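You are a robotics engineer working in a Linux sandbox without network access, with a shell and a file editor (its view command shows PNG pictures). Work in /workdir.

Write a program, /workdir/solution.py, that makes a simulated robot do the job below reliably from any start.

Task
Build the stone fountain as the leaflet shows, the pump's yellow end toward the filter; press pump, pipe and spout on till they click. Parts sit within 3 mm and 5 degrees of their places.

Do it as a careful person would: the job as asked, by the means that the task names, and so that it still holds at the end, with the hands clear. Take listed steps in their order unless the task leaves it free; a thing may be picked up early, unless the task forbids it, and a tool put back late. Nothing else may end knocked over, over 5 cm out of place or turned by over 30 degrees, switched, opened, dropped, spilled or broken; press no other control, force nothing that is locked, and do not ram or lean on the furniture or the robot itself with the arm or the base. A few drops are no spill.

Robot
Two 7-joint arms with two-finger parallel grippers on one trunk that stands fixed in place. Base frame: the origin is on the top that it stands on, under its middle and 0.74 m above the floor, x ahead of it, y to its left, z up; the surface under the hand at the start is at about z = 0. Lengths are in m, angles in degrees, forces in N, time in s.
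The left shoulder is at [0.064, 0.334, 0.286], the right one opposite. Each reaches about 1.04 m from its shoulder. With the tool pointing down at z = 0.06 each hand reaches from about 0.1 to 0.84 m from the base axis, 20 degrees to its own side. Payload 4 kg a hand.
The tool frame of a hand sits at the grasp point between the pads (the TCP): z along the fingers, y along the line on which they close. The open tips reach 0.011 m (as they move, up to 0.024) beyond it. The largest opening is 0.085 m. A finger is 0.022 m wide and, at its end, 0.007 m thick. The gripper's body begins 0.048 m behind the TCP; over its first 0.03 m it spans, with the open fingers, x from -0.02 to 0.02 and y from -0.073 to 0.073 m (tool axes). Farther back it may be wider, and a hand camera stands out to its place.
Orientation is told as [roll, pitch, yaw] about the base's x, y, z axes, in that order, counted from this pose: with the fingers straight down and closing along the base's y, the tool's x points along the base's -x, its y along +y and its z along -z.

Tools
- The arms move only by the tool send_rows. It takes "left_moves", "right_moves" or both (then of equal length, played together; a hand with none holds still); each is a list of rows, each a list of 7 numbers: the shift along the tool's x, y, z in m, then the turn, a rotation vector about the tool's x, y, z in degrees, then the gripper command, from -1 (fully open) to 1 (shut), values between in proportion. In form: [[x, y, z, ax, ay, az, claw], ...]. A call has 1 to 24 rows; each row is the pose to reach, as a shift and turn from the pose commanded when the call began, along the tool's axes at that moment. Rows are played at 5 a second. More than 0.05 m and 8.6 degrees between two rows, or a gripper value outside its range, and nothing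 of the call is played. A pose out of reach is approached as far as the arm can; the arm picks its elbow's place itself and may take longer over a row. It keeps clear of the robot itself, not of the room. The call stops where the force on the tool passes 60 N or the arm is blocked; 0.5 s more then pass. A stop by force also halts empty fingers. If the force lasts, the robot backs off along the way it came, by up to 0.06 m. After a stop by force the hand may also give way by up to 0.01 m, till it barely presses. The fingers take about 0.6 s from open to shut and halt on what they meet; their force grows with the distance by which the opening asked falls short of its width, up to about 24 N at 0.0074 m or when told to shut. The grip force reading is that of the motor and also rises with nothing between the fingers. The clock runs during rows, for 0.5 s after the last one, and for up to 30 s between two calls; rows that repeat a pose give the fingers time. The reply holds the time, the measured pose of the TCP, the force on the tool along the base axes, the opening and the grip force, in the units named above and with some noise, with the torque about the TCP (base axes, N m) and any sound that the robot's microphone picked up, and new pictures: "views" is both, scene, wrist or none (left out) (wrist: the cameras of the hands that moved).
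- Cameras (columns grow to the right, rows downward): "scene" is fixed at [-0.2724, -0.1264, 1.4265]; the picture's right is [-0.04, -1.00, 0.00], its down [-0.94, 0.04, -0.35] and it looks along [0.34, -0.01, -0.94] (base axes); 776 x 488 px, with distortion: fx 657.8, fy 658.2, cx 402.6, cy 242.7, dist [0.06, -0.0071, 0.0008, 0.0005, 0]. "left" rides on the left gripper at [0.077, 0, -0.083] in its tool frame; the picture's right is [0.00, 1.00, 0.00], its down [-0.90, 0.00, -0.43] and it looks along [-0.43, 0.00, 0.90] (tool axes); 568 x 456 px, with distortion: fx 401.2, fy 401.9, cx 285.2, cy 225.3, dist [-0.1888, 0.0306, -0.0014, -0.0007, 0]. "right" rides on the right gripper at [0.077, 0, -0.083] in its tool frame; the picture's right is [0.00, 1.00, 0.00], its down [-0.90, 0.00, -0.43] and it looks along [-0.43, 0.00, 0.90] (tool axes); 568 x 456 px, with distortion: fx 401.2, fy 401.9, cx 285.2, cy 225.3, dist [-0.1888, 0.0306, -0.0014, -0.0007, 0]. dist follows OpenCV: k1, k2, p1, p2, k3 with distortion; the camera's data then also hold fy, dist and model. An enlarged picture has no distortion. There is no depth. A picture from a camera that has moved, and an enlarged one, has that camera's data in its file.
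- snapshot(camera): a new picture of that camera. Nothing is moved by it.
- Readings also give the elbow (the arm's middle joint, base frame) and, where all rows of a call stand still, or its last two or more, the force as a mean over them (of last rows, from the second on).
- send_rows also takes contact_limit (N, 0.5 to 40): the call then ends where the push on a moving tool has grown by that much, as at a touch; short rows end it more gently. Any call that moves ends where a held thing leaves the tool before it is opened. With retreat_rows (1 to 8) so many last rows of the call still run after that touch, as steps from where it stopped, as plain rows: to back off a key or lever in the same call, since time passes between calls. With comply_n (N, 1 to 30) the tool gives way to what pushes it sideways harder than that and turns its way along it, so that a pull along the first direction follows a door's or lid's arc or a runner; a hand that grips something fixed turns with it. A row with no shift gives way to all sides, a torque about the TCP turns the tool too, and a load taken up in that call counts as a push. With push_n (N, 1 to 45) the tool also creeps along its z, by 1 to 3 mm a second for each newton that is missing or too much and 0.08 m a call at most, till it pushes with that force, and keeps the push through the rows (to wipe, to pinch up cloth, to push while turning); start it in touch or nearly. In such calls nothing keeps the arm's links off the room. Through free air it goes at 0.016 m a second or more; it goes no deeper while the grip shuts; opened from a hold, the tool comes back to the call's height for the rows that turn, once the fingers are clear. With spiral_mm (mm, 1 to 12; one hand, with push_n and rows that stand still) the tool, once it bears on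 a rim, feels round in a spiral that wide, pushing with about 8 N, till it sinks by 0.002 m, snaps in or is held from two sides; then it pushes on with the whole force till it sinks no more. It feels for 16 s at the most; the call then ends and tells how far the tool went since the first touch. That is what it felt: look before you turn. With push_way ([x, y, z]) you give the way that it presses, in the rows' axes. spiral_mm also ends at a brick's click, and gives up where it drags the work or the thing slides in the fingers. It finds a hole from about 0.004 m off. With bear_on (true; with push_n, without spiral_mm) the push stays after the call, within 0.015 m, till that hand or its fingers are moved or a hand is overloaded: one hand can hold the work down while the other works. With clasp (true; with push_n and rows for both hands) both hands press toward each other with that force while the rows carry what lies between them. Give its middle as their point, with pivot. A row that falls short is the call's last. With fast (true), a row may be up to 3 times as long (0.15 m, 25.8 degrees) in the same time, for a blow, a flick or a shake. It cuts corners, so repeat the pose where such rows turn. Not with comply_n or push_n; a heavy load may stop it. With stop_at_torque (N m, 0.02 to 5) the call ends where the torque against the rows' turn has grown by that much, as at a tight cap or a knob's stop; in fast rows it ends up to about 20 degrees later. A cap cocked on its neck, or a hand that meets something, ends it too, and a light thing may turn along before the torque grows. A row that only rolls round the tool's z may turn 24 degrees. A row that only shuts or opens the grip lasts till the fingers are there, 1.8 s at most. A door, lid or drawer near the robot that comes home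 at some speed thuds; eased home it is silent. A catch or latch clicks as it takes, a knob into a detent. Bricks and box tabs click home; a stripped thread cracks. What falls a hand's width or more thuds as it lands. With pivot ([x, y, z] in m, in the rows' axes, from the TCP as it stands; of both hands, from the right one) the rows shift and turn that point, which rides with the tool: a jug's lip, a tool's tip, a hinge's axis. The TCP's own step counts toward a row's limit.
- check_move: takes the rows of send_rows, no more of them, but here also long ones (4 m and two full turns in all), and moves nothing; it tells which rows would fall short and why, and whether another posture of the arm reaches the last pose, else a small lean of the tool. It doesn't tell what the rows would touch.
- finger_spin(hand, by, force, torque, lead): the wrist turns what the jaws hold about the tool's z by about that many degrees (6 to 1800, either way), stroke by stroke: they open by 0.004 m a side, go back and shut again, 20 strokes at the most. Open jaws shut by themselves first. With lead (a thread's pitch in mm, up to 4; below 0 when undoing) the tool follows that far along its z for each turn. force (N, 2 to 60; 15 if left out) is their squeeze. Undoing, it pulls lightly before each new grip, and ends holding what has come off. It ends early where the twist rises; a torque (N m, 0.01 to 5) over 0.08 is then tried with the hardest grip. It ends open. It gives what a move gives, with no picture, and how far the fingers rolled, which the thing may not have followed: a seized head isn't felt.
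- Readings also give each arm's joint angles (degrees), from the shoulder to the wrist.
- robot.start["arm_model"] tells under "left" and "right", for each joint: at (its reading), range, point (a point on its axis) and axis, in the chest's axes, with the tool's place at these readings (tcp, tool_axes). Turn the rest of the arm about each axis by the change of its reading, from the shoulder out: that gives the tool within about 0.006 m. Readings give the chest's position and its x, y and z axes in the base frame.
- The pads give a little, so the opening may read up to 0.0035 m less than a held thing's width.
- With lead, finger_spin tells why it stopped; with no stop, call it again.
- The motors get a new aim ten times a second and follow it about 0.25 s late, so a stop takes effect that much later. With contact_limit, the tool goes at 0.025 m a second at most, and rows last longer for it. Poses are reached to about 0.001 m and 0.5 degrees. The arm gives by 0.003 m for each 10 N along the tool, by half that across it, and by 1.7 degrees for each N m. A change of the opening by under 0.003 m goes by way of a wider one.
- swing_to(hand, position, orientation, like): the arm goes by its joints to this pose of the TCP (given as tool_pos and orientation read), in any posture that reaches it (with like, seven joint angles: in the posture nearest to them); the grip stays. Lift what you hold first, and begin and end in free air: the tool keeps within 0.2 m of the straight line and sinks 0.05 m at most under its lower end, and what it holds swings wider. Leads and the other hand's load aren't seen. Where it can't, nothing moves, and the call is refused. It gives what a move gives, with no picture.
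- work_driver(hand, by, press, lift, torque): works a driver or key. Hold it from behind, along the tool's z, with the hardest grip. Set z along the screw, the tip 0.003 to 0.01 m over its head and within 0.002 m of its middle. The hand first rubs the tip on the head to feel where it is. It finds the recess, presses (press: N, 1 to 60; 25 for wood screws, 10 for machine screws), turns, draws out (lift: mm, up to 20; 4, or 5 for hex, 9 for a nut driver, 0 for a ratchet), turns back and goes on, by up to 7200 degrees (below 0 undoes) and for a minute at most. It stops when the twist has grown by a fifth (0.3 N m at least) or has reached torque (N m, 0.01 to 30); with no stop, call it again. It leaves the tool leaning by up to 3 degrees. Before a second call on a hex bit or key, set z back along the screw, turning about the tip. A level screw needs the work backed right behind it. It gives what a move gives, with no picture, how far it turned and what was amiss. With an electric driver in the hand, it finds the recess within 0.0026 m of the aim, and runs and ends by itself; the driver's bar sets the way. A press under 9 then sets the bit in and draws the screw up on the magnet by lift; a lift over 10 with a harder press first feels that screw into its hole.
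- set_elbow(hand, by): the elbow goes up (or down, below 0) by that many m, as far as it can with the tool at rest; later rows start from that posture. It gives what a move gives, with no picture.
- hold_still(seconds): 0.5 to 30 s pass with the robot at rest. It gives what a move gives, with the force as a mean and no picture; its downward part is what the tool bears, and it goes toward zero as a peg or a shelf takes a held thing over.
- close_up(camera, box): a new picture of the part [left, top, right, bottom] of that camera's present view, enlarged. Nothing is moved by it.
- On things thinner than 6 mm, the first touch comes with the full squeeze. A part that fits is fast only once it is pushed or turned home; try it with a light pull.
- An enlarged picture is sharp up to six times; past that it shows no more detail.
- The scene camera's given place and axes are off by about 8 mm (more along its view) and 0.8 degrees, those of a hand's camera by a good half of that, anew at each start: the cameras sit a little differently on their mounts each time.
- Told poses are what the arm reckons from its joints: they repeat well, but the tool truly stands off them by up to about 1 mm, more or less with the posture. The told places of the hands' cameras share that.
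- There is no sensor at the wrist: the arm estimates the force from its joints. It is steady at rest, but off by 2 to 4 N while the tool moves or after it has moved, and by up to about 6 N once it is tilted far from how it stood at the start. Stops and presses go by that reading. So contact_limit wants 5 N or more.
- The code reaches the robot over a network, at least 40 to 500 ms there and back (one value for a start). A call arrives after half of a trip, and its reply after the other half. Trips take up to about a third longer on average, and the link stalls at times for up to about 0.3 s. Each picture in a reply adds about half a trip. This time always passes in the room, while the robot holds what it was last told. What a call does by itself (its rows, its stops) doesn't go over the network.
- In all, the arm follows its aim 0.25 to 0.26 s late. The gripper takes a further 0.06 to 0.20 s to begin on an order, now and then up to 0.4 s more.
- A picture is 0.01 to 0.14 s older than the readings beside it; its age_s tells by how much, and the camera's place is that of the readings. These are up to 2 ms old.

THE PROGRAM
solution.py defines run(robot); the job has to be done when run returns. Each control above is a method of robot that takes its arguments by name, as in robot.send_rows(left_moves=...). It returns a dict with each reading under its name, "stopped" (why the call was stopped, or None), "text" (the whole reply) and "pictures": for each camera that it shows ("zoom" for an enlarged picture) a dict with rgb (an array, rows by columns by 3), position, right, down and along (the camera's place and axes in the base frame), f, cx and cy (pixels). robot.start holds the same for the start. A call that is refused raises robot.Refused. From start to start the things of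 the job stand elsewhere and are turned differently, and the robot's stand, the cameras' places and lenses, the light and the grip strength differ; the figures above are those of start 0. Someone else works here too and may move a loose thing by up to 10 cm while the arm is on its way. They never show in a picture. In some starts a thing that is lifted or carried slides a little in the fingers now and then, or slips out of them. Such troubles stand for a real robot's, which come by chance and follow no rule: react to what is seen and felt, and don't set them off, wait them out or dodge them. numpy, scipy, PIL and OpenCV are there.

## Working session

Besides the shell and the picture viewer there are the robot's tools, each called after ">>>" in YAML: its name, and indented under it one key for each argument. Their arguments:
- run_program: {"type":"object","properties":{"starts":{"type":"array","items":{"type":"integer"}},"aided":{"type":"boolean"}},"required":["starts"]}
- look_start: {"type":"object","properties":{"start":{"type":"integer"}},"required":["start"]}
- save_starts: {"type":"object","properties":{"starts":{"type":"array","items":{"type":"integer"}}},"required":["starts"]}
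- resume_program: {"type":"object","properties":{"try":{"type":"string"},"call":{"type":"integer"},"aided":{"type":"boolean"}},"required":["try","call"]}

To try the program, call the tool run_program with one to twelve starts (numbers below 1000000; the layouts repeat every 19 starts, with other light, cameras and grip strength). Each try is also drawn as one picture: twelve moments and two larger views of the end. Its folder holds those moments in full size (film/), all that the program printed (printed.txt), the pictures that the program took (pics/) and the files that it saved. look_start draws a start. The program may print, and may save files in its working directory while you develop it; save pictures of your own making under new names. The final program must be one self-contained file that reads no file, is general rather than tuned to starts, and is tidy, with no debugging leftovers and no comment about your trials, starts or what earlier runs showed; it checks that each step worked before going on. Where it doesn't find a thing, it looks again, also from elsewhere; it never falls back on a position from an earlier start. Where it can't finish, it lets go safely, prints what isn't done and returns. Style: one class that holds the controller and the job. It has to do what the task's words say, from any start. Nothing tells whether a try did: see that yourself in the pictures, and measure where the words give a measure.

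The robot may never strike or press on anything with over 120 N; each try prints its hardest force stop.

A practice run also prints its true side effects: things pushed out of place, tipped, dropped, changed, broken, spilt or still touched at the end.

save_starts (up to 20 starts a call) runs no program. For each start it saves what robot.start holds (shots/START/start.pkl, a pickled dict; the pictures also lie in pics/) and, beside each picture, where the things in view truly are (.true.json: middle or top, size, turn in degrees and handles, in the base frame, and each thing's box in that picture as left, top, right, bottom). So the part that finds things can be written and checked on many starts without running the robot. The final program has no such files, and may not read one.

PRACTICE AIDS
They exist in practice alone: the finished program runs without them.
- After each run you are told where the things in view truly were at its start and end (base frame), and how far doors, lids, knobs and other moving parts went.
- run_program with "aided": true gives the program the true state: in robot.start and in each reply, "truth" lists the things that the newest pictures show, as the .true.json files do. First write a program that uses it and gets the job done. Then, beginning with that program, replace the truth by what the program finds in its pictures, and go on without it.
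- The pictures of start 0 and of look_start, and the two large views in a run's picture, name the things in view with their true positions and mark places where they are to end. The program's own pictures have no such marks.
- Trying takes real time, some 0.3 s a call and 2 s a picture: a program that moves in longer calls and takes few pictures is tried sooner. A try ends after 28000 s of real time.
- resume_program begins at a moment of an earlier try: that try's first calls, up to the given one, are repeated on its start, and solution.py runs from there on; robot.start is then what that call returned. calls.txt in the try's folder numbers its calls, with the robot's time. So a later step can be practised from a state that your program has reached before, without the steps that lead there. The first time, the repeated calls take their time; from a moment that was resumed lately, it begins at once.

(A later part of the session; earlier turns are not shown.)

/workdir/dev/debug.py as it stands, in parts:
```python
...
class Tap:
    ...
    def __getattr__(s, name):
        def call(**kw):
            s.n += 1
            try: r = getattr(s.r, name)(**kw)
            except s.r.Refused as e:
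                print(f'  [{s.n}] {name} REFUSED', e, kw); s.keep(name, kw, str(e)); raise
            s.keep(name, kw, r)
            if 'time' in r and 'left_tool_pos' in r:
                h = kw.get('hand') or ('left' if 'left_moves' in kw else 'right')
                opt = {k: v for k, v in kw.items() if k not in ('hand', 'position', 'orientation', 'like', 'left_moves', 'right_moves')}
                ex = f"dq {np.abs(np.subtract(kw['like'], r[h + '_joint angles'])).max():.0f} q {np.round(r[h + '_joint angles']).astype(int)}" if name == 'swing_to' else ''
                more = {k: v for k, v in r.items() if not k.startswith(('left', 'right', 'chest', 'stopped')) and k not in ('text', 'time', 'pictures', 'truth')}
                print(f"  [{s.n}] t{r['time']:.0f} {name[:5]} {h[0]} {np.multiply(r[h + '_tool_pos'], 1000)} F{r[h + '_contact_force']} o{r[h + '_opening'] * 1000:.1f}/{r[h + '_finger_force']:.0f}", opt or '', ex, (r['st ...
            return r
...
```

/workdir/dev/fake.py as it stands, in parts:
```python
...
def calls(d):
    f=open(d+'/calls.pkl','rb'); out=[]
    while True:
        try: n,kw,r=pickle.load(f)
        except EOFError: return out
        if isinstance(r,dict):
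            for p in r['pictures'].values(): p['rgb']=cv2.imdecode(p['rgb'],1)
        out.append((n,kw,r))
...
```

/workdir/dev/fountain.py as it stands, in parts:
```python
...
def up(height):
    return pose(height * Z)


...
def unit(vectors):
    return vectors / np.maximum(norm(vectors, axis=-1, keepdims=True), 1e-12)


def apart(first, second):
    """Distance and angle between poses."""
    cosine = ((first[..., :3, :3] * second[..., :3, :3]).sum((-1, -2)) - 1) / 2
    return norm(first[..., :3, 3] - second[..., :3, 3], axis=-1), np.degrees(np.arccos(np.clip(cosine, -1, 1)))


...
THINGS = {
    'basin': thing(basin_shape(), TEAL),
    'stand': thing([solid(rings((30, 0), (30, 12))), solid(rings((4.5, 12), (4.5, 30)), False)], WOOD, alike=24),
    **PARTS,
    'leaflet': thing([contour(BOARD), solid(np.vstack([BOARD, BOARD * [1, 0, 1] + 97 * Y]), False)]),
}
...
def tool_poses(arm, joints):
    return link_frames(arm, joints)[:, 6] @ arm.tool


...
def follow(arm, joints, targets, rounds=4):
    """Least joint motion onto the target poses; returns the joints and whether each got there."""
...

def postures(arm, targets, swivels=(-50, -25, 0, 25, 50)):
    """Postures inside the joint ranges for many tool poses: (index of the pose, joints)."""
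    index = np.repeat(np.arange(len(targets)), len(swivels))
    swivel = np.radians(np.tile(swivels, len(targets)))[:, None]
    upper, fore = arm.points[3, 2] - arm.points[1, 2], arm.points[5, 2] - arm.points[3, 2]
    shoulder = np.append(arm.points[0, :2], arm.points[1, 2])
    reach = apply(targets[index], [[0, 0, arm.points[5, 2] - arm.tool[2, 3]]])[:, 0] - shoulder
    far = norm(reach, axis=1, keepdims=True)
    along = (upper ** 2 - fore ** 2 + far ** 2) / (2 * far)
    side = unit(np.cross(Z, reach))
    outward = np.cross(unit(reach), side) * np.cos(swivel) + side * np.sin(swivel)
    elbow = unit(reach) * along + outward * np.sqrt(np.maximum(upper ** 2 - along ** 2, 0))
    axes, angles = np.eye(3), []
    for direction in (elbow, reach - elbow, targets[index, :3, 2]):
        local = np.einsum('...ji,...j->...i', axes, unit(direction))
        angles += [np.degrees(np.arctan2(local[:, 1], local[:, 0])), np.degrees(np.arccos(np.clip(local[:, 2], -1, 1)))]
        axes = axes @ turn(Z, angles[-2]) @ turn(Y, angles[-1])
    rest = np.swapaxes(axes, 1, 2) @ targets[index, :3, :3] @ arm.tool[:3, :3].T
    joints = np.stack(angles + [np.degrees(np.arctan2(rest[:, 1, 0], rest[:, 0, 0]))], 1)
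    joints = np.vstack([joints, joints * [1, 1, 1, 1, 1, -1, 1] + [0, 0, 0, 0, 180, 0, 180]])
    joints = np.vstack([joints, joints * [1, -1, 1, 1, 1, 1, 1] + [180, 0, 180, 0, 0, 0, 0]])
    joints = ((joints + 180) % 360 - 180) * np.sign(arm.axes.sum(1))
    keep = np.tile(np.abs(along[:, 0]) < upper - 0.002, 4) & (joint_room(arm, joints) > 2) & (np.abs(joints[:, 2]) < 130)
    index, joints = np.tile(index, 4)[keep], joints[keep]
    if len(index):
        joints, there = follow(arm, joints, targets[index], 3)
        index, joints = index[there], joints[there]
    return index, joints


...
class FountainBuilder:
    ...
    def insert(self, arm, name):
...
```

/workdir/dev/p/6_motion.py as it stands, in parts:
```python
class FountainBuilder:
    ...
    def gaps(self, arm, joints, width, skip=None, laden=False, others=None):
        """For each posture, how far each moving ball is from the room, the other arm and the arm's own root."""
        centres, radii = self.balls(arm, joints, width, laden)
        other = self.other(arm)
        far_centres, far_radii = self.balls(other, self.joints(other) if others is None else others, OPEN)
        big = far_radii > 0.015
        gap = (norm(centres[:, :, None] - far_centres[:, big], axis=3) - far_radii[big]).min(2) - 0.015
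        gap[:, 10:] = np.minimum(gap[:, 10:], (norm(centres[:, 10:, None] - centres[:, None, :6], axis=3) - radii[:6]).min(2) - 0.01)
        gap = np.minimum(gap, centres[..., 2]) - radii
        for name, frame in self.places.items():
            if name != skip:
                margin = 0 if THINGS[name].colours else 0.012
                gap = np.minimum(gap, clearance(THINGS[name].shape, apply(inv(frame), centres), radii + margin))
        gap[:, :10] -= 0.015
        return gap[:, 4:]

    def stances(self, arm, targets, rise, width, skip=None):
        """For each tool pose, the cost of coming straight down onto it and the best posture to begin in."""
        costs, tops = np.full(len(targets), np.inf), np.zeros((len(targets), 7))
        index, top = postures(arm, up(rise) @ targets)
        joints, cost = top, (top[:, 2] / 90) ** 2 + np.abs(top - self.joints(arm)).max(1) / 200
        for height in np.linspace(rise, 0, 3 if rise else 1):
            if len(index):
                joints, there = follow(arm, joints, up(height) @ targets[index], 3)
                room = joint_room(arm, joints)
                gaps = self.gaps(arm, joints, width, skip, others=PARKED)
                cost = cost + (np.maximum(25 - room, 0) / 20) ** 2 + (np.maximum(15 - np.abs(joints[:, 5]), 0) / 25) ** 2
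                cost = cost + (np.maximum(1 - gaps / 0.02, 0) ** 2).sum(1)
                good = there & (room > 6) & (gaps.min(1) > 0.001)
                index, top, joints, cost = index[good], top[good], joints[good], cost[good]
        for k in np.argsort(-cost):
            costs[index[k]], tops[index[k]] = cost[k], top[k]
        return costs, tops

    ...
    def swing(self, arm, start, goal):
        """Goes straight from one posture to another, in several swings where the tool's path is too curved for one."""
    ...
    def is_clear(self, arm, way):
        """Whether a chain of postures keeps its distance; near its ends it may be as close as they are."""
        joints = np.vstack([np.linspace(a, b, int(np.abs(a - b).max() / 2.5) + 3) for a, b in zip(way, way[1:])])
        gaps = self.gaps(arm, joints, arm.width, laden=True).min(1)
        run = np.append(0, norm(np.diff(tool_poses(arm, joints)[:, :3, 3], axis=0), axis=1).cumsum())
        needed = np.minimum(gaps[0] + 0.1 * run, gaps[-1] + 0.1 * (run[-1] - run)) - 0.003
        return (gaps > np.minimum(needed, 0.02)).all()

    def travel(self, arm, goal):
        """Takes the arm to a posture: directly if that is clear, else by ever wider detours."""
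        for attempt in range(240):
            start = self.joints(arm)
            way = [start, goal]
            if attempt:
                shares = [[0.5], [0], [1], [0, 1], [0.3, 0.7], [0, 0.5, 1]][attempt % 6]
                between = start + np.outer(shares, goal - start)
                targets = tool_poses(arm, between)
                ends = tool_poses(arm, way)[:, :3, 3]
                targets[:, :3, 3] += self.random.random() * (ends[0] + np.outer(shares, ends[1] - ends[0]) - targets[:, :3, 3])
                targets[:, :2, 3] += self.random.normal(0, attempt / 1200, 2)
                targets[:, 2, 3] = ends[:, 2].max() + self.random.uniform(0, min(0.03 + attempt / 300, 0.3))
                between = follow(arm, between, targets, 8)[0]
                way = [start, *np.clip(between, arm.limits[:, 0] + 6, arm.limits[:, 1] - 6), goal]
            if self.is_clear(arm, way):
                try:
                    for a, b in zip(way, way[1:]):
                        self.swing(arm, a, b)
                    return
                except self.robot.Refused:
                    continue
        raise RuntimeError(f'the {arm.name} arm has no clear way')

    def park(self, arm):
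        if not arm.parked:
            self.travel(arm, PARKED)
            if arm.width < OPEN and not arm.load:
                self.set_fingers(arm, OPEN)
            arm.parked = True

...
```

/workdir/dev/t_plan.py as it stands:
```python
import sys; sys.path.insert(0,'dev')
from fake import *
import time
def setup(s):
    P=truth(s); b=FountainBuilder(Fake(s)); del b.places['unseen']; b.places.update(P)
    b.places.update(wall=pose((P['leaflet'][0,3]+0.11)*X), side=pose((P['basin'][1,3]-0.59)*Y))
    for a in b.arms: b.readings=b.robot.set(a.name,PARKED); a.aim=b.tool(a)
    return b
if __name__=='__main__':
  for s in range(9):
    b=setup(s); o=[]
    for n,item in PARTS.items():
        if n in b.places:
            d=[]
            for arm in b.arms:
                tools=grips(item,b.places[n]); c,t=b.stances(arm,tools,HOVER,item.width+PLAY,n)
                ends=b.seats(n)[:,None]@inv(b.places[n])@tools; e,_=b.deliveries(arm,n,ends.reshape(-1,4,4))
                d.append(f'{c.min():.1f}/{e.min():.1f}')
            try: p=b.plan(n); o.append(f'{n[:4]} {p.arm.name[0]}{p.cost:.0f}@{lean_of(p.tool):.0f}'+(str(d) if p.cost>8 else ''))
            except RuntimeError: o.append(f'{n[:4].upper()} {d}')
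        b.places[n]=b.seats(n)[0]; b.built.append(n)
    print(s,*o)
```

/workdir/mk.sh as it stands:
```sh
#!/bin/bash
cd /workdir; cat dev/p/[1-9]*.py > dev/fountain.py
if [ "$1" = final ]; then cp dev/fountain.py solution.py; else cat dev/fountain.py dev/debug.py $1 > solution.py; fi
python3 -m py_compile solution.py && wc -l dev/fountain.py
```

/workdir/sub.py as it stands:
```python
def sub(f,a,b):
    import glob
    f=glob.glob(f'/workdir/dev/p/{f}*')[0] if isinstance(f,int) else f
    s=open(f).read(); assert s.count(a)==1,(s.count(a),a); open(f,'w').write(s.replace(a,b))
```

```bash
cd /workdir && cat > /tmp/e.py <<'EOF'
import sys; sys.path.insert(0,'/workdir')
from sub import sub
s=open('dev/p/6_motion.py').read()
a=s.index('    def travel(self'); b=s.index('    def park(')
s=s[:a]+'''    def travel(self, arm, goal):
        """Takes the arm to a posture: directly if that is clear, else by ever wider detours."""
        start = self.joints(arm)
        for attempt in range(200):
            lift = self.random.uniform(0, min(0.03 + attempt / 300, 0.3)) if attempt else None
            way = route(arm, start, goal, lift, self.random.random(), self.random.normal(0, attempt / 1000, 2))
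            if not arm.load and attempt % 2 == 0:
                way = way[sorted({0, len(way) // 2 * (attempt > 0), len(way) - 1})]
            if self.is_clear(arm, way):
                for a, b in zip(way, way[1:]):
                    self.swing(arm, a, b)
                return
        raise RuntimeError(f'the {arm.name} arm has no clear way')

'''+s[b:]
open('dev/p/6_motion.py','w').write(s)
sub(3,'''def postures(''','''def route(arm, start, goal, lift, straight, bow):
    """Postures from one to another between which the hand's tilt changes evenly.

    The tool crosses `lift` above the higher end; its curved path is pulled straight by a share and pushed aside by `bow`.
    """
    shares = np.linspace(0, 1, int(np.abs(goal - start).max() / 60) + 2 + (norm(bow) > 0.02))[:, None]
    joints = start + shares * (goal - start)
    tools = tool_poses(arm, joints)
    even = tools[0] + shares[..., None] * (tools[-1] - tools[0])
    tools[:, :3, :3] = righting(np.einsum('nij,nj->ni', tools[:, :3, :3], unit(even[:, 2, :3]))) @ tools[:, :3, :3]
    tools[:, :3, 3] += straight * (even - tools)[:, :3, 3] + np.sin(np.pi * shares) * [*bow, 0]
    tools[:, 2, 3] = even[:, 2, 3] if lift is None else even[:, 2, 3].max() + lift
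    between = follow(arm, joints, tools, 8)[0].clip(arm.limits[:, 0] + 4, arm.limits[:, 1] - 4)
    return np.array([start, *between[(shares[:, 0] % 1 > 0) | (tools[:, 2, 3] > even[:, 2, 3] + 0.015)], goal])


def postures(''')
sub(1,'''def apart(''','''def righting(directions):
    """The least rotations that turn these directions straight up."""
    return Rotation.from_rotvec(unit(np.cross(directions, Z)) * np.arccos(directions[..., 2:].clip(-1, 1))).as_matrix()


def apart(''')
sub(6,"- far_radii[big]).min(2) - 0.015","- far_radii[big]).min(2)")
sub(6,"- radii[:6]).min(2) - 0.01)","- radii[:6]).min(2))")
sub(6,"margin = 0 if THINGS[name].colours else 0.012","margin = 0 if THINGS[name].colours or name == 'mast' else 0.012")
sub(6,"joints, cost = top, (top[:, 2] / 90) ** 2 + np.abs(top - self.joints(arm)).max(1) / 200",
 "joints, cost = top, (top[:, 2] / 90) ** 2 + (top[:, 4] / 110) ** 4 + np.abs(top - self.joints(arm)).max(1) / 200")
EOF
python3 /tmp/e.py && ./mk.sh dev/tail.py; python3 dev/t_plan.py
sed -i "s/REFUSED', e, kw)/REFUSED', e)/" dev/debug.py; ./mk.sh dev/tail.py
```

```text
1135 dev/fountain.py
0 pump l4@22 filt l8@15 pipe l1@15 cove l4@36 blac r7@36 red  r12@22['3.8/2.2', '6.8/2.6'] GREE ['inf/2.2', '2.9/3.2'] whit l7@22 spou l2@15
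1 pump r5@29 filt r4@15 pipe r1@15 cove l3@36 blac l4@43 red  l6@29 gree l6@22 whit r8@36 spou l2@15
2 pump l4@22 filt r12@43['2.2/2.7', '0.9/3.0'] pipe l1@15 cove r3@36 blac r3@36 red  r5@36 gree r7@22 whit l10@36['2.9/2.0', 'inf/2.0'] spou r2@15
3 pump r5@22 filt l4@22 pipe r1@15 cove r3@36 blac r4@36 red  r5@36 gree r10@36['2.4/2.2', '3.2/2.9'] whit l6@22 spou r2@15
4 pump l5@29 filt r6@15 pipe r1@15 cove l3@36 blac l5@29 red  l5@29 gree l7@22 whit r7@29 spou r2@15
5 pump l5@22 filt r6@8 pipe l1@15 cove r3@36 blac l6@36 red  l6@29 gree l7@22 whit l5@22 spou l2@15
6 pump r5@15 filt r5@15 pipe l1@15 cove l3@36 blac r5@43 red  l5@29 gree r6@29 whit l5@29 spou l2@15
7 pump l5@15 filt r5@22 pipe r1@15 cove l3@36 blac l4@36 red  r8@43['3.5/2.1', '5.4/1.8'] gree l5@29 whit l7@22 spou r2@15
8 pump l6@15 filt l5@8 pipe r1@15 cove r3@36 blac r5@36 red  r7@36 gree l5@22 whit l7@22 spou l2@15
1135 dev/fountain.py
```

>>> run_program:
  starts: [6]
  aided: true

```text
start 6: the program ran to its end; ended at 122 s after 71 calls; force stops 0; side effects: none; picture: runs/018_start6/film.png
truly, at the start (base frame, m): fountain basin middle [0.373, -0.106, 0.032], turned -102.0 degrees; filter block middle [0.199, 0.248, 0.016], turned 106.0 degrees; basin cover middle [0.562, 0.281, 0.01], turned -102.0 degrees; large black stone middle [0.405, -0.506, 0.012], turned -117.0 degrees; red stone middle [0.189, -0.328, 0.011], turned -121.0 degrees; green stone middle [0.294, -0.415, 0.01], turned -175.0 degrees; small white stone middle [0.457, -0.317, 0.009], turned -81.0 degrees; cordless pump middle [0.231, 0.186, 0.021], turned -107.0 degrees; copper pipe middle [0.393, 0.129, 0.071], turned 70.0 degrees; copper spout middle [0.165, -0.068, 0.012], turned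 -108.0 degrees; leaflet middle [0.621, -0.14, 0.133], turned -90.0 degrees; peg stand middle [0.393, 0.129, 0.015], turned 70.0 degrees
truly, at the end (base frame, m): fountain basin middle [0.373, -0.106, 0.032], turned -102.0 degrees; filter block middle [0.139, -0.028, 0.01], turned 43.0 degrees; basin cover middle [0.562, 0.281, 0.01], turned -102.0 degrees; large black stone middle [0.405, -0.506, 0.012], turned -117.0 degrees; red stone middle [0.189, -0.328, 0.011], turned -121.0 degrees; green stone middle [0.294, -0.415, 0.01], turned -175.0 degrees; small white stone middle [0.457, -0.317, 0.009], turned -81.0 degrees; cordless pump middle [0.373, -0.106, 0.035], turned -102.0 degrees; copper spout middle [0.165, -0.069, 0.012], turned -104.0 degrees; peg stand middle [0.393, 0.129, 0.015], turned 70.0 degrees
built; 1; cpu 14; setback: the filter is not between the fingers; setback: the filter is not where the hand went; setback: no hand can take the filter and put it in
```

```bash
cd /workdir && sed -n '/PLAN filter/,$p' runs/018_start6/log.txt | grep -v "SURVEY" | cut -c1-200 | head -90
```

```text
PLAN filter right cost 4.4 lean 15 [ 72.  40.  -0.  86. -12.  41.  43.] 0.2s
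  [43] t78 swing r [ 371.6 -106.7  160.6] F[1.6, 0.3, -0.7] o84.8/0  dq 1 q [ 26  16   0 122 -22  35  70]  
  [44] t81 swing r [199.  246.8 160. ] F[1.3, -1.6, -0.2] o84.8/0  dq 1 q [ 73  37   2  84 -12  47  41]  
  [45] t82 swing r [198.7 246.5 118.5] F[-0.8, 1.8, -0.6] o84.8/0  dq 0 q [ 72  40   0  87 -13  41  42]  
  [46] t83 send_ r [198.7 246.5 118.9] F[0.0, 1.3, -0.3] o84.8/0    
  [48] t85 send_ r [199.2 245.7  73.5] F[0.5, 1.3, -0.2] o50.0/0 {'contact_limit': 10}   
  [50] t88 send_ r [199.3 245.9  38.9] F[0.1, 0.3, 0.5] o50.0/0 {'contact_limit': 10}   
  [52] t89 send_ r [199.1 245.7  39. ] F[1.3, 0.7, -0.4] o36.0/43    
  [53] t91 send_ r [199.3 245.9 119. ] F[-0.2, 0.4, -1.5] o36.0/43    
LOAD 54 filter [0.79 0.79] change [ 0.62 -0.03  0.08] [ 0.08 -0.58 -0.11] err [-0.22  0.01  0.15] yaw 0.4 tilt 0.2/0 foot 0.08
  [55] t94 swing r [199.4 246.3 143.9] F[0.0, 0.1, -1.6] o36.0/43  dq 0 q [ 72  39  -1  84 -10  45  41]  
  [56] t97 swing r [270.4 173.9 143.7] F[0.6, -0.6, 0.2] o0.0/32  dq 1 q [70 32  4 97 -2 36  1]  {'heard': 'thud'}
setback: the filter is not between the fingers
  [57] t97 send_ r [270.6 174.  143.5] F[0.5, 0.9, 0.5] o0.0/32 {'contact_limit': 10}  stopped in row 1 (right hand): the held thing left the tool; the commanded pose is now the measured one 
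  [58] t99 send_ r [270.5 173.9 143.4] F[0.3, 0.1, 0.8] o84.8/0    
  [60] t102 swing r [ 330.6 -139.6  466.3] F[0.1, 0.8, -2.5] o84.8/0  dq 1 q [ 34 -15   0  95   0  75  31]  
PLAN filter left cost 6.3 lean 22 [ 59.  27.   0. 117. -30.  46. 127.] 0.2s
  [62] t106 swing r [ 304.9 -368.3  469.6] F[0.2, 0.1, -0.7] o84.8/0  dq 2 q [-26 -25   1 100 -14  84  49]  
  [63] t110 swing l [141.5 -26.9 118.3] F[0.7, -0.4, 1.0] o85.3/0  dq 3 q [ 57  27  -3 117 -29  45 125]  
  [64] t111 send_ l [141.7 -27.  118.7] F[-0.1, -0.3, 1.2] o85.3/0    
setback: the filter is not where the hand went
  [66] t115 send_ l [141.6 -27.5 199.4] F[-0.1, -1.5, 0.0] o85.3/0 {'contact_limit': 10}   
  [67] t116 send_ l [141.5 -27.4 199.1] F[0.0, -1.5, 0.2] o85.3/0    
setback: no hand can take the filter and put it in
  [69] t120 send_ l [141.6 -26.9 279.4] F[-1.4, -0.4, 0.3] o85.3/0 {'contact_limit': 10}   
  [70] t121 send_ l [141.6 -26.9 279.1] F[-1.2, -0.1, 0.4] o85.3/0    
```

View /workdir/runs/018_start6/film.png

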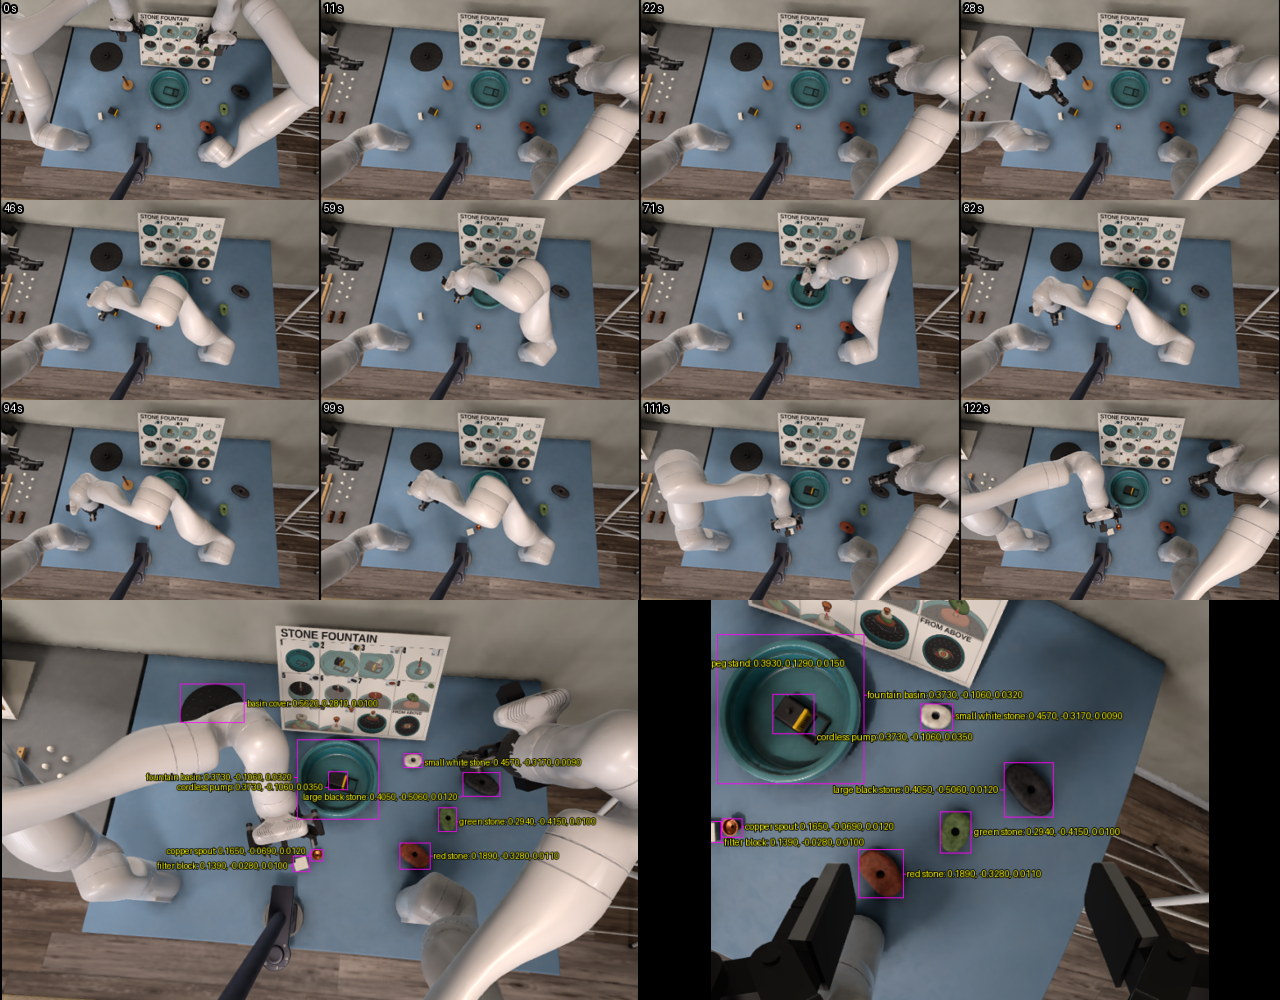

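```bash
cd /workdir && grep -E "LOAD|SURVEY (5|6)|setback|PLAN" runs/018_start6/log.txt | cut -c1-200; cat > /tmp/t.py <<'EOF'
import sys; sys.path.insert(0,'/workdir/dev')
from fake import *
for k,(n,kw,r) in enumerate(calls('runs/018_start6')):
    t=[t for t in r.get('truth') or [] if 'filter' in t['name']]
    if 54<k<59: print(k,n,r.get('time'),t)
    if k==56: print(r['text'])
EOF
python3 /tmp/t.py
```

```text
SURVEY 5 lost [] new ['stand', 'pump', 'pipe'] moved []
PLAN pump right cost 4.8 lean 15 [ 71.  34.  -0. 100.  -1.  31.   2.] 0.2s
LOAD 26 pump [0.89 0.89] change [ 0.11  0.04 -0.14] [ 0.25 -0.08  0.18] err [-0.94  0.08  0.42] yaw -0.7 tilt 0.2/0 foot 0.079
LOAD 34 pump [0.87 0.86] change [ 0.03  0.07 -0.1 ] [ 0.07 -0.43 -0.08] err [-0.1   0.95  0.41] yaw 0.2 tilt 0.5/0 foot 0.04
PLAN filter right cost 4.4 lean 15 [ 72.  40.  -0.  86. -12.  41.  43.] 0.2s
SURVEY 51 lost [] new [] moved [] filter [0.88] err [-0.12 -0.23 -0.01] yaw 0.4 tilt 0.2/0 foot 0.0
LOAD 54 filter [0.79 0.79] change [ 0.62 -0.03  0.08] [ 0.08 -0.58 -0.11] err [-0.22  0.01  0.15] yaw 0.4 tilt 0.2/0 foot 0.08
setback: the filter is not between the fingers
SURVEY 59 lost [] new [] moved []
SURVEY 61 lost [] new ['filter'] moved []
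PLAN filter left cost 6.3 lean 22 [ 59.  27.   0. 117. -30.  46. 127.] 0.2s
SURVEY 65 lost [] new [] moved [] filter [0.5] err [-3.9  -2.03  4.59] yaw -20.7 tilt 0.4/90 foot 0.0
setback: the filter is not where the hand went
SURVEY 68 lost [] new [] moved []
setback: no hand can take the filter and put it in
55 swing_to 93.8 [{'name': 'filter block', 'centre': [0.199, 0.248, 0.121], 'size': [0.02, 0.036, 0.032], 'yaw': 106.0, 'tilt': 0, 'foot_top_z': [0.105, 0.137]}]
56 swing_to 96.7 [{'name': 'filter block', 'centre': [0.142, -0.029, 0.013], 'size': [0.02, 0.036, 0.032], 'yaw': -134.0, 'tilt': 94, 'foot_top_z': [0.002, 0.025]}]
time: 96.7
left_tool_pos: [0.3045, 0.3681, 0.4697]
left_orientation: [-7.0, 24.8, 155.0]
left_contact_force: [-1.2, -0.5, 1.0]
left_ft_torque: [0.21, -0.15, -0.08]
left_opening: 0.0853
left_finger_force: 0.0
left_joint angles: [-25.5, -25.0, 1.1, 100.0, -14.2, 83.8, 49.0]
left_elbow: [-0.103, 0.258, 0.667]
right_tool_pos: [0.2704, 0.1739, 0.1437]
right_orientation: [0.4, 14.6, -113.9]
right_contact_force: [0.6, -0.6, 0.2]
right_ft_torque: [-0.01, 0.21, 0.0]
right_opening: 0.0
right_finger_force: 32.1
right_joint angles: [70.3, 32.2, 4.0, 97.0, -2.5, 36.3, 0.7]
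right_elbow: [0.1411, -0.1209, 0.6421]
chest position: [-0.0, -0.0001, 0.2857]
chest axes: [[1.0, 0.0, 0.0], [0.0, 1.0, 0.0], [0.0, 0.0, 1.0]]
heard: thud
57 send_rows 97.4 [{'name': 'filter block', 'centre': [0.139, -0.028, 0.01], 'size': [0.02, 0.036, 0.032], 'yaw': 43.0, 'tilt': 90, 'foot_top_z': [0.0, 0.02]}]
58 send_rows 99.0 [{'name': 'filter block', 'centre': [0.139, -0.028, 0.01], 'size': [0.02, 0.036, 0.032], 'yaw': 43.0, 'tilt': 90, 'foot_top_z': [0.0, 0.02]}]
```

>>> run_program:
  starts: [1,3,5]
  aided: true

```text
start 1: the program ran to its end; ended at 313 s after 168 calls; force stops 0; side effects: fountain red is still touched; picture: runs/019_start1/film.png
truly, at the start (base frame, m): fountain basin middle [0.386, -0.081, 0.032], turned -93.0 degrees; filter block middle [0.256, 0.203, 0.016], turned -91.0 degrees; basin cover middle [0.53, 0.273, 0.01], turned 81.0 degrees; large black stone middle [0.476, -0.465, 0.012], turned -77.0 degrees; red stone middle [0.085, -0.207, 0.011], turned -111.0 degrees; green stone middle [0.253, -0.308, 0.01], turned 113.0 degrees; small white stone middle [0.219, -0.424, 0.009], turned 44.0 degrees; cordless pump middle [0.141, 0.235, 0.021], turned 8.0 degrees; copper pipe middle [0.363, 0.121, 0.071], turned 62.0 degrees; copper spout middle [0.356, -0.363, 0.012], turned -139.0 degrees; leaflet middle [0.626, -0.128, 0.133], turned -88.0 degrees; peg stand middle [0.363, 0.121, 0.015], turned 62.0 degrees
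truly, at the end (base frame, m): fountain basin middle [0.386, -0.081, 0.032], turned -93.0 degrees; filter block middle [0.383, -0.123, 0.03], turned -93.0 degrees; basin cover middle [0.387, -0.081, 0.062], turned 87.0 degrees; large black stone middle [0.387, -0.081, 0.083], turned -93.0 degrees; red stone middle [0.085, -0.207, 0.09], turned -111.0 degrees; green stone middle [0.253, -0.308, 0.01], turned 113.0 degrees; small white stone middle [0.219, -0.424, 0.009], turned 44.0 degrees; copper pipe middle [0.386, -0.081, 0.105], turned 43.0 degrees; copper spout middle [0.356, -0.363, 0.012], turned -139.0 degrees; peg stand middle [0.363, 0.121, 0.015], turned 62.0 degrees
built; 5; cpu 57; setback: the left arm has no clear way; raise RuntimeError(f'the {arm.name} arm has no clear way'); RuntimeError: the left arm has no clear way; raise SystemError('holding'); SystemError: holding

start 3: the program ran to its end; ended at 584 s after 255 calls; force stops 0; side effects: fountain white is still touched; picture: runs/019_start3/film.png
truly, at the start (base frame, m): fountain basin middle [0.347, -0.19, 0.032], turned -90.0 degrees; filter block middle [0.165, -0.124, 0.016], turned 6.0 degrees; basin cover middle [0.262, 0.192, 0.01], turned -108.0 degrees; large black stone middle [0.423, -0.532, 0.012], turned -51.0 degrees; red stone middle [0.295, -0.389, 0.011], turned -4.0 degrees; green stone middle [0.143, -0.471, 0.01], turned 55.0 degrees; small white stone middle [0.18, -0.252, 0.009], turned -126.0 degrees; cordless pump middle [0.523, 0.082, 0.021], turned 30.0 degrees; copper pipe middle [0.325, -0.007, 0.071], turned 96.0 degrees; copper spout middle [0.447, -0.033, 0.012], turned 98.0 degrees; leaflet middle [0.621, -0.24, 0.133],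 turned -90.0 degrees; peg stand middle [0.325, -0.007, 0.015], turned 96.0 degrees
truly, at the end (base frame, m): fountain basin middle [0.345, -0.19, 0.032], turned -90.0 degrees; basin cover middle [0.345, -0.19, 0.062], turned -150.0 degrees; large black stone middle [0.345, -0.189, 0.083], turned -90.0 degrees; red stone middle [0.346, -0.189, 0.105], turned -65.0 degrees; green stone middle [0.344, -0.191, 0.125], turned -110.0 degrees; small white stone middle [0.181, -0.252, 0.087], turned -126.0 degrees; cordless pump middle [0.345, -0.19, 0.035], turned -90.0 degrees; copper pipe middle [0.345, -0.19, 0.105], turned 105.0 degrees; copper spout middle [0.447, -0.033, 0.012], turned 98.0 degrees; peg stand middle [0.325, -0.006, 0.015], turned 96.0 degrees; leaflet middle [0.621, -0.24, 0.133], turned -90.0 degrees
built; 7; cpu 90; setback: the cover is not where the hand went; setback: the cover is not where the hand went; setback: the left arm has no clear way; raise RuntimeError(f'the {arm.name} arm has no clear way'); RuntimeError: the left arm has no clear way; raise SystemError('holding'); SystemError: holding

start 5: the program ran to its end; ended at 332 s after 182 calls; force stops 0; side effects: fountain black is still touched; picture: runs/019_start5/film.png
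truly, at the start (base frame, m): fountain basin middle [0.291, -0.032, 0.032], turned -94.0 degrees; filter block middle [0.057, 0.181, 0.016], turned 173.0 degrees; basin cover middle [0.433, 0.317, 0.01], turned 58.0 degrees; large black stone middle [0.413, -0.38, 0.012], turned 59.0 degrees; red stone middle [0.095, -0.212, 0.011], turned -144.0 degrees; green stone middle [0.305, -0.426, 0.01], turned 143.0 degrees; small white stone middle [0.429, -0.248, 0.009], turned -61.0 degrees; cordless pump middle [0.237, 0.181, 0.021], turned 103.0 degrees; copper pipe middle [0.328, 0.136, 0.071], turned 89.0 degrees; copper spout middle [0.296, -0.265, 0.012], turned -69.0 degrees; leaflet middle [0.583, -0.072, 0.133], turned -90.0 degrees; peg stand middle [0.328, 0.136, 0.015], turned 89.0 degrees
truly, at the end (base frame, m): fountain basin middle [0.291, -0.032, 0.032], turned -94.0 degrees; basin cover middle [0.29, -0.032, 0.062], turned 85.0 degrees; large black stone middle [0.431, -0.356, 0.091], turned 46.0 degrees; red stone middle [0.095, -0.212, 0.011], turned -144.0 degrees; green stone middle [0.305, -0.426, 0.01], turned 143.0 degrees; small white stone middle [0.429, -0.248, 0.009], turned -61.0 degrees; copper pipe middle [0.291, -0.032, 0.105], turned 90.0 degrees; copper spout middle [0.296, -0.265, 0.012], turned -69.0 degrees; leaflet middle [0.583, -0.072, 0.133], turned -90.0 degrees
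built; 4; cpu 60; setback: the filter is not where the hand went; setback: the cover is not where the hand went; setback: the black stone is not between the fingers; setback: the black stone is not between the fingers; setback: the black stone cannot be put in as it is held; raise RuntimeError(f'the {name} cannot be put in as it is held'); RuntimeError: the black stone cannot be put in as it is held; raise SystemError('holding')
```

```bash
cd /workdir && for s in 1 3 5; do echo == $s; grep -E "LOAD|SIGHT|setback|height|spiral|inspect|thud" runs/019_start$s/log.txt | uniq | cut -c1-150 | sed 's/  */ /g'; done
```

```text
== 1
LOAD 26 pump [0.84 0.84] change [-0.21 0.01 -0.06] [-0.05 0.14 -0. ] err [-0.33 -0.1 0.3 ] yaw 0.5 tilt 0.2/0 foot 0.08
SIGHT 33 basin 0.72 change [-0.9 1.32 0.32] err [-0.37 0.9 0.26] yaw -0.1 tilt 0.1/0 foot 0.0
LOAD 35 pump [0.84 0.85] change [-0.1 -0.02 -0.23] [-0.04 -0.27 -0.06] err [-0.13 0.99 0.16] yaw -0.1 tilt 0.3/0 foot 0.04
 height [ 0.08 -0.13 -0.18] True
 inspect pump 0.8528676768804597 [0.07 0.57 0.34] [-0.11 -0.37 0.04]
LOAD 56 filter [0.8 0.8] change [-0.11 0.12 -0.12] [-0.03 0.11 -0.03] err [-0.5 -0.17 0.27] yaw -0.4 tilt 0.1/0 foot 0.08
SIGHT 63 basin 0.73 change [-0.22 -0.41 -0.24] err [-0.59 0.49 0.02] yaw -0.1 tilt 0.1/0 foot 0.0
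LOAD 65 filter [0.89 0.89] change [ 0.05 -0.05 0.07] [ 0.05 -0.08 0.07] err [-0.88 -0.31 -0.56] yaw 0.1 tilt 0.1/0 foot 0.045
 height [-0.18 -0.4 -0.58] False
 inspect filter 0.8842000445553597 [-0.19 -0.17 0.41] [-0.03 0.62 0.08]
LOAD 83 pipe [0.75 0.75] change [-0.21 1.52 0.81] [ 0.62 -0.01 0.8 ] err [-0.81 -0.23 -2.23] yaw -2.1 tilt 0.3/0 foot 0.093
SIGHT 88 pump 0.82 change [0.55 0.39 0.16] err [-0.09 0.87 -0.32] yaw -0.1 tilt 0.0/0 foot 0.014
LOAD 90 pipe [0.75 0.75] change [ 0.21 0.06 -0.06] [ 0.07 -0.1 0.54] err [-0.33 -0.28 -1.9 ] yaw -1.5 tilt 0.2/0 foot 0.075
 height [ 0.26 -0.08 -1.38] False
 height [-0.24 -0.98 -2.38] True
 inspect pipe 0.6611150867567301 [ 0.16 -0.24 -4.37] [0.55 0. 0.76]
SIGHT 104 pipe 0.78 change [ 0.04 -0.4 -0.45] err [-0.05 0.47 -0.78] yaw -1.1 tilt 0.0/0 foot 0.045
LOAD 114 cover [0.82 0.82] change [ 0.18 0.36 -1.14] [ 0.5 -0.19 0.34] err [-0.95 0.45 -0.27] yaw -0.4 tilt 0.2/0 foot 0.079
LOAD 119 cover [0.82 0.83] change [-0.1 0.25 -6.41] [-0.6 0.29 1.79] err [-0.28 0.61 -0.34] yaw -0.3 tilt 0.5/0 foot 0.175
 height [ 0.38 0.1 -0. ] False
 inspect cover 0.8406933299695184 [ 0.73 -0.58 0.66] [0.02 0.28 0.13]
LOAD 139 black stone [0.69 0.68] change [ 0.54 0.13 -1.14] [0.6 1.35 0.24] err [ 0.54 -0.13 0.03] yaw 0.5 tilt 2.0/0 foot 0.079
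SIGHT 147 pipe 0.72 change [ 0.77 0.19 -0.45] err [ 0.71 0.67 -1.23] yaw -1.1 tilt 0.0/0 foot 0.045
LOAD 149 black stone [0.59 0.61] change [-0.03 0.02 0.13] [-0.11 -0.05 -0.03] err [ 0.85 -0.14 -0.13] yaw -0.2 tilt 0.2/2 foot 0.179
 height [ 0.56 -0.99 0.4 ] False
 inspect black stone 0.49988496643987795 [0.81 1.14 0.43] [ 0.46 1.62 -0.15]
LOAD 168 red stone [0.73 0.73] change [-0.07 -0.68 -0.73] [-0.19 0.36 0. ] err [-0.58 0.65 -0.74] yaw -0.5 tilt 0.1/0 foot 0.079
setback: the left arm has no clear way
== 3
LOAD 25 pump [0.87 0.87] change [0.36 0.38 0.15] [ 0.18 -1.04 0.06] err [-0.63 0.56 -0.27] yaw 0.5 tilt 1.2/0 foot 0.08
SIGHT 32 basin 0.69 change [0.18 0.46 0.4 ] err [0.5 0.78 0.44] yaw 0.0 tilt 0.1/0 foot 0.0
LOAD 34 pump [0.89 0.88] change [ 0.78 -0.04 -1.85] [-0.08 -2.24 -0.04] err [ 0.15 -0.03 -0.19] yaw 0.0 tilt 2.1/1 foot 0.038
 height [-0.18 -0.1 -0.2 ] True
 inspect pump 0.8306456260597839 [ 0.21 -0.13 -0.06] [-0.38 0.12 -0.03]
LOAD 52 filter [0.86 0.86] change [-0.11 0.31 -0.02] [0.08 0.27 0.05] err [ 0.69 -0.38 -0.88] yaw -0.4 tilt 0.1/0 foot 0.08
SIGHT 60 basin 0.67 change [-2.14 -0.28 -0.08] err [0.35 0.49 0.36] yaw 0.2 tilt 0.1/0 foot 0.0
LOAD 62 filter [0.88 0.88] change [ 0.07 -0.04 0.4 ] [ 0. -0.19 0.04] err [ 0.77 0.35 -1.27] yaw 0.0 tilt 0.3/0 foot 0.046
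 height [ 0.77 -0.01 -1.22] False
 inspect filter 0.9322432964620075 [ 0.15 -0.68 -0.21] [ 0.02 -0.66 0.01]
LOAD 80 pipe [0.8 0.8] change [-0.54 -0.68 0.16] [-0.37 0.35 0.46] err [ 0.41 0.77 -2.99] yaw -5.0 tilt 0.3/0 foot 0.092
SIGHT 85 pump 0.76 change [ 0.03 -0.25 1.09] err [0.37 0.22 0.95] yaw 0.1 tilt 0.0/0 foot 0.014
LOAD 87 pipe [0.74 0.74] change [ 0.21 -0.1 0.12] [-0.06 -0.09 -0.01] err [ 0.61 1.35 -3.67] yaw 0.2 tilt 0.1/0 foot 0.077
 height [ 0.11 -0.02 -2.52] False
 height [ 0.21 1.28 -4.42] True
 inspect pipe 0.7230776010544395 [ 0.38 0.6 -6.65] [-0.62 0.09 -0.35]
SIGHT 103 pipe 0.57 change [ 0.64 -0.37 -1.41] err [ 1.01 -0.15 -0.46] yaw 0.1 tilt 0.0/0 foot 0.045
setback: the cover is not where the hand went
SIGHT 118 pipe 0.71 change [-0.14 -0.14 -0.3 ] err [ 0.87 -0.28 -0.76] yaw 0.1 tilt 0.0/0 foot 0.045
setback: the cover is not where the hand went
SIGHT 131 pipe 0.73 change [-0.06 -0.05 -0.12] err [ 0.81 -0.34 -0.88] yaw 0.1 tilt 0.0/0 foot 0.045
LOAD 141 cover [0.82 0.82] change [ 0.02 0.76 -0.85] [ 0.06 -0.04 -0.04] err [ 1.17 -0.03 0.11] yaw -0.5 tilt 0.1/0 foot 0.079
LOAD 145 cover [0.78 0.78] change [-0.4 -0.05 -2.36] [-0.04 0.04 -0.29] err [ 0.5 -0.39 -0.35] yaw -0.1 tilt 0.1/0 foot 0.179
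 height [ 0.38 -0.41 -0.16] False
 inspect cover 0.7856212570146737 [-0.43 -0.51 0.91] [-0.02 0.05 -0.13]
LOAD 163 black stone [0.73 0.73] change [-0.21 -0.01 0.61] [ 0.08 -0.39 -0.12] err [ 0.24 -1.3 -0.26] yaw 0.5 tilt 1.1/0 foot 0.08
SIGHT 170 pipe 0.65 change [ 0.37 -0.09 0.06] err [ 1.18 -0.43 -0.83] yaw 0.1 tilt 0.0/0 foot 0.045
LOAD 172 black stone [0.52 0.52] change [ 0.12 -0.01 0.17] [0.04 0.44 0.05] err [ 0.64 -0.76 -0.16] yaw 0.2 tilt 0.6/1 foot 0.18
 height [-0.2 0.66 0.6 ] False
 inspect black stone 0.4687453357234197 [-1.38 0.35 0.5 ] [0.06 0.88 0.41]
LOAD 193 red stone [0.74 0.74] change [-0.01 -0.57 0.13] [ 0.93 -0.54 0.11] err [ 0.42 -2.01 -0.42] yaw -0.6 tilt 1.2/0 foot 0.08
SIGHT 201 pipe 0.72 change [-0.46 0.03 -0.59] err [ 0.72 -0.39 -1.42] yaw 0.1 tilt 0.0/0 foot 0.045
LOAD 203 red stone [0.7 0.7] change [0.15 0.04 0.69] [-0.13 -1.32 0.09] err [ 0.4 -1.58 0.22] yaw -0.7 tilt 1.4/1 foot 0.181
 height [0.79 0.7 1.5 ] False
 inspect red stone 0.7203381403332724 [-0.4 0.81 1.82] [-0.04 1.21 0.03]
LOAD 221 green stone [0.75 0.75] change [ 0.15 0.34 -0.01] [-0.19 0.24 0.24] err [-1.33 -1.85 -1.76] yaw -0.2 tilt 0.5/1 foot 0.08
SIGHT 233 pipe 0.71 change [-0.12 0.62 0.26] err [ 0.6 0.22 -1.16] yaw 0.1 tilt 0.0/0 foot 0.045
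LOAD 235 green stone [0.57 0.73] change [-2.7 0.39 -6.49] [ 1.64 4.74 -0.73] err [1.44 0.67 0.29] yaw -0.5 tilt 4.8/3 foot 0.172
 height [-0.18 0.15 1.03] False
 inspect green stone 0.8727274503729193 [-0.28 0.44 1.72] [ 0.52 0.14 -0.1 ]
LOAD 255 white stone [0.7 0.74] change [-0.27 0.37 -2.68] [ 0.97 0.47 -1.08] err [ 0.69 0.87 -0.03] yaw -0.4 tilt 1.5/1 foot 0.078
setback: the left arm has no clear way
== 5
LOAD 24 pump [0.87 0.87] change [0.39 0.46 0.08] [-0.17 -1.09 -0.1 ] err [-0.36 0.11 -0.4 ] yaw -0.1 tilt 1.1/0 foot 0.08
SIGHT 32 basin 0.65 change [-1.66 0.93 -0.02] err [-0.47 0.66 0.15] yaw -0.4 tilt 0.1/0 foot 0.0
LOAD 34 pump [0.85 0.85] change [0.3 0.03 0.13] [ 0.11 -0.69 -0.12] err [-0.3 0.94 -0.22] yaw 0.4 tilt 0.7/1 foot 0.04
 height [ 0.07 0.11 -0.38] True
 inspect pump 0.7740224505970844 [0.43 0.19 0.61] [-0.09 0.07 -0.11]
setback: the filter is not where the hand went
LOAD 63 filter [0.84 0.85] change [0.01 0.19 0.11] [ 0.08 -0.27 0. ] err [ 0.49 0.46 -0.76] yaw 0.3 tilt 0.3/0 foot 0.081
SIGHT 68 basin 0.66 change [ 0.26 -0.3 -0.17] err [-0.22 0.36 -0.02] yaw -0.3 tilt 0.1/0 foot 0.0
LOAD 70 filter [0.92 0.92] change [-0.08 0.05 0.15] [0.18 0.09 0.07] err [ 0.13 -0.02 -0.3 ] yaw 0.4 tilt 0.2/0 foot 0.044
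 height [ 0.24 -0.15 -0.28] False
 inspect filter 0.9079327636947063 [-0.54 0.45 -0.03] [ 0.04 -0.42 -0.35]
LOAD 88 pipe [0.74 0.76] change [-0.08 1.71 0.59] [ 0.79 -0.14 0.16] err [ 0.92 -1.16 -2.51] yaw -7.3 tilt 0.4/0 foot 0.093
SIGHT 93 pump 0.85 change [0.25 0.3 0.2 ] err [ 0.01 0.67 -0.32] yaw 0.3 tilt 0.0/0 foot 0.014
LOAD 95 pipe [0.71 0.71] change [-0.11 0.11 -0.19] [ 0.13 0.06 -0.06] err [ 0.17 -1.22 -2.9 ] yaw -4.8 tilt 0.1/0 foot 0.075
 height [ 0.14 -1.22 -2.78] True
 inspect pipe 0.7643749964678277 [ 0.2 0.44 -4.28] [ 1.07 -0.04 -0.53]
SIGHT 108 pipe 0.77 change [-0.32 -0.64 -1.1 ] err [-0.31 0.03 -1.42] yaw -4.7 tilt 0.0/0 foot 0.045
setback: the cover is not where the hand went
SIGHT 119 pipe 0.78 change [ 0.23 0.05 -0.52] err [-0.08 0.08 -1.95] yaw -4.7 tilt 0.0/0 foot 0.045
LOAD 129 cover [0.81 0.81] change [ 0.09 0.58 -1.05] [ 0.25 -0.22 -0. ] err [ 0.24 -0.21 -0.36] yaw 0.1 tilt 0.2/0 foot 0.079
LOAD 134 cover [0.81 0.81] change [-0.62 -0.48 -4.94] [-0. 0.25 -0.03] err [-0.32 0.34 -0.82] yaw 0.4 tilt 0.3/0 foot 0.176
 height [-0.37 0.31 0.85] False
 inspect cover 0.85852068955924 [0.05 0.68 1.38] [-0.02 0.39 0.07]
setback: the black stone is not between the fingers
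LOAD 182 black stone [0.75 0.75] change [-0.2 -0.29 -0.24] [ 0.03 -0.23 0.01] err [ 0.74 -0.48 0.29] yaw 0.6 tilt 0.7/0 foot 0.08
setback: the black stone cannot be put in as it is held
```

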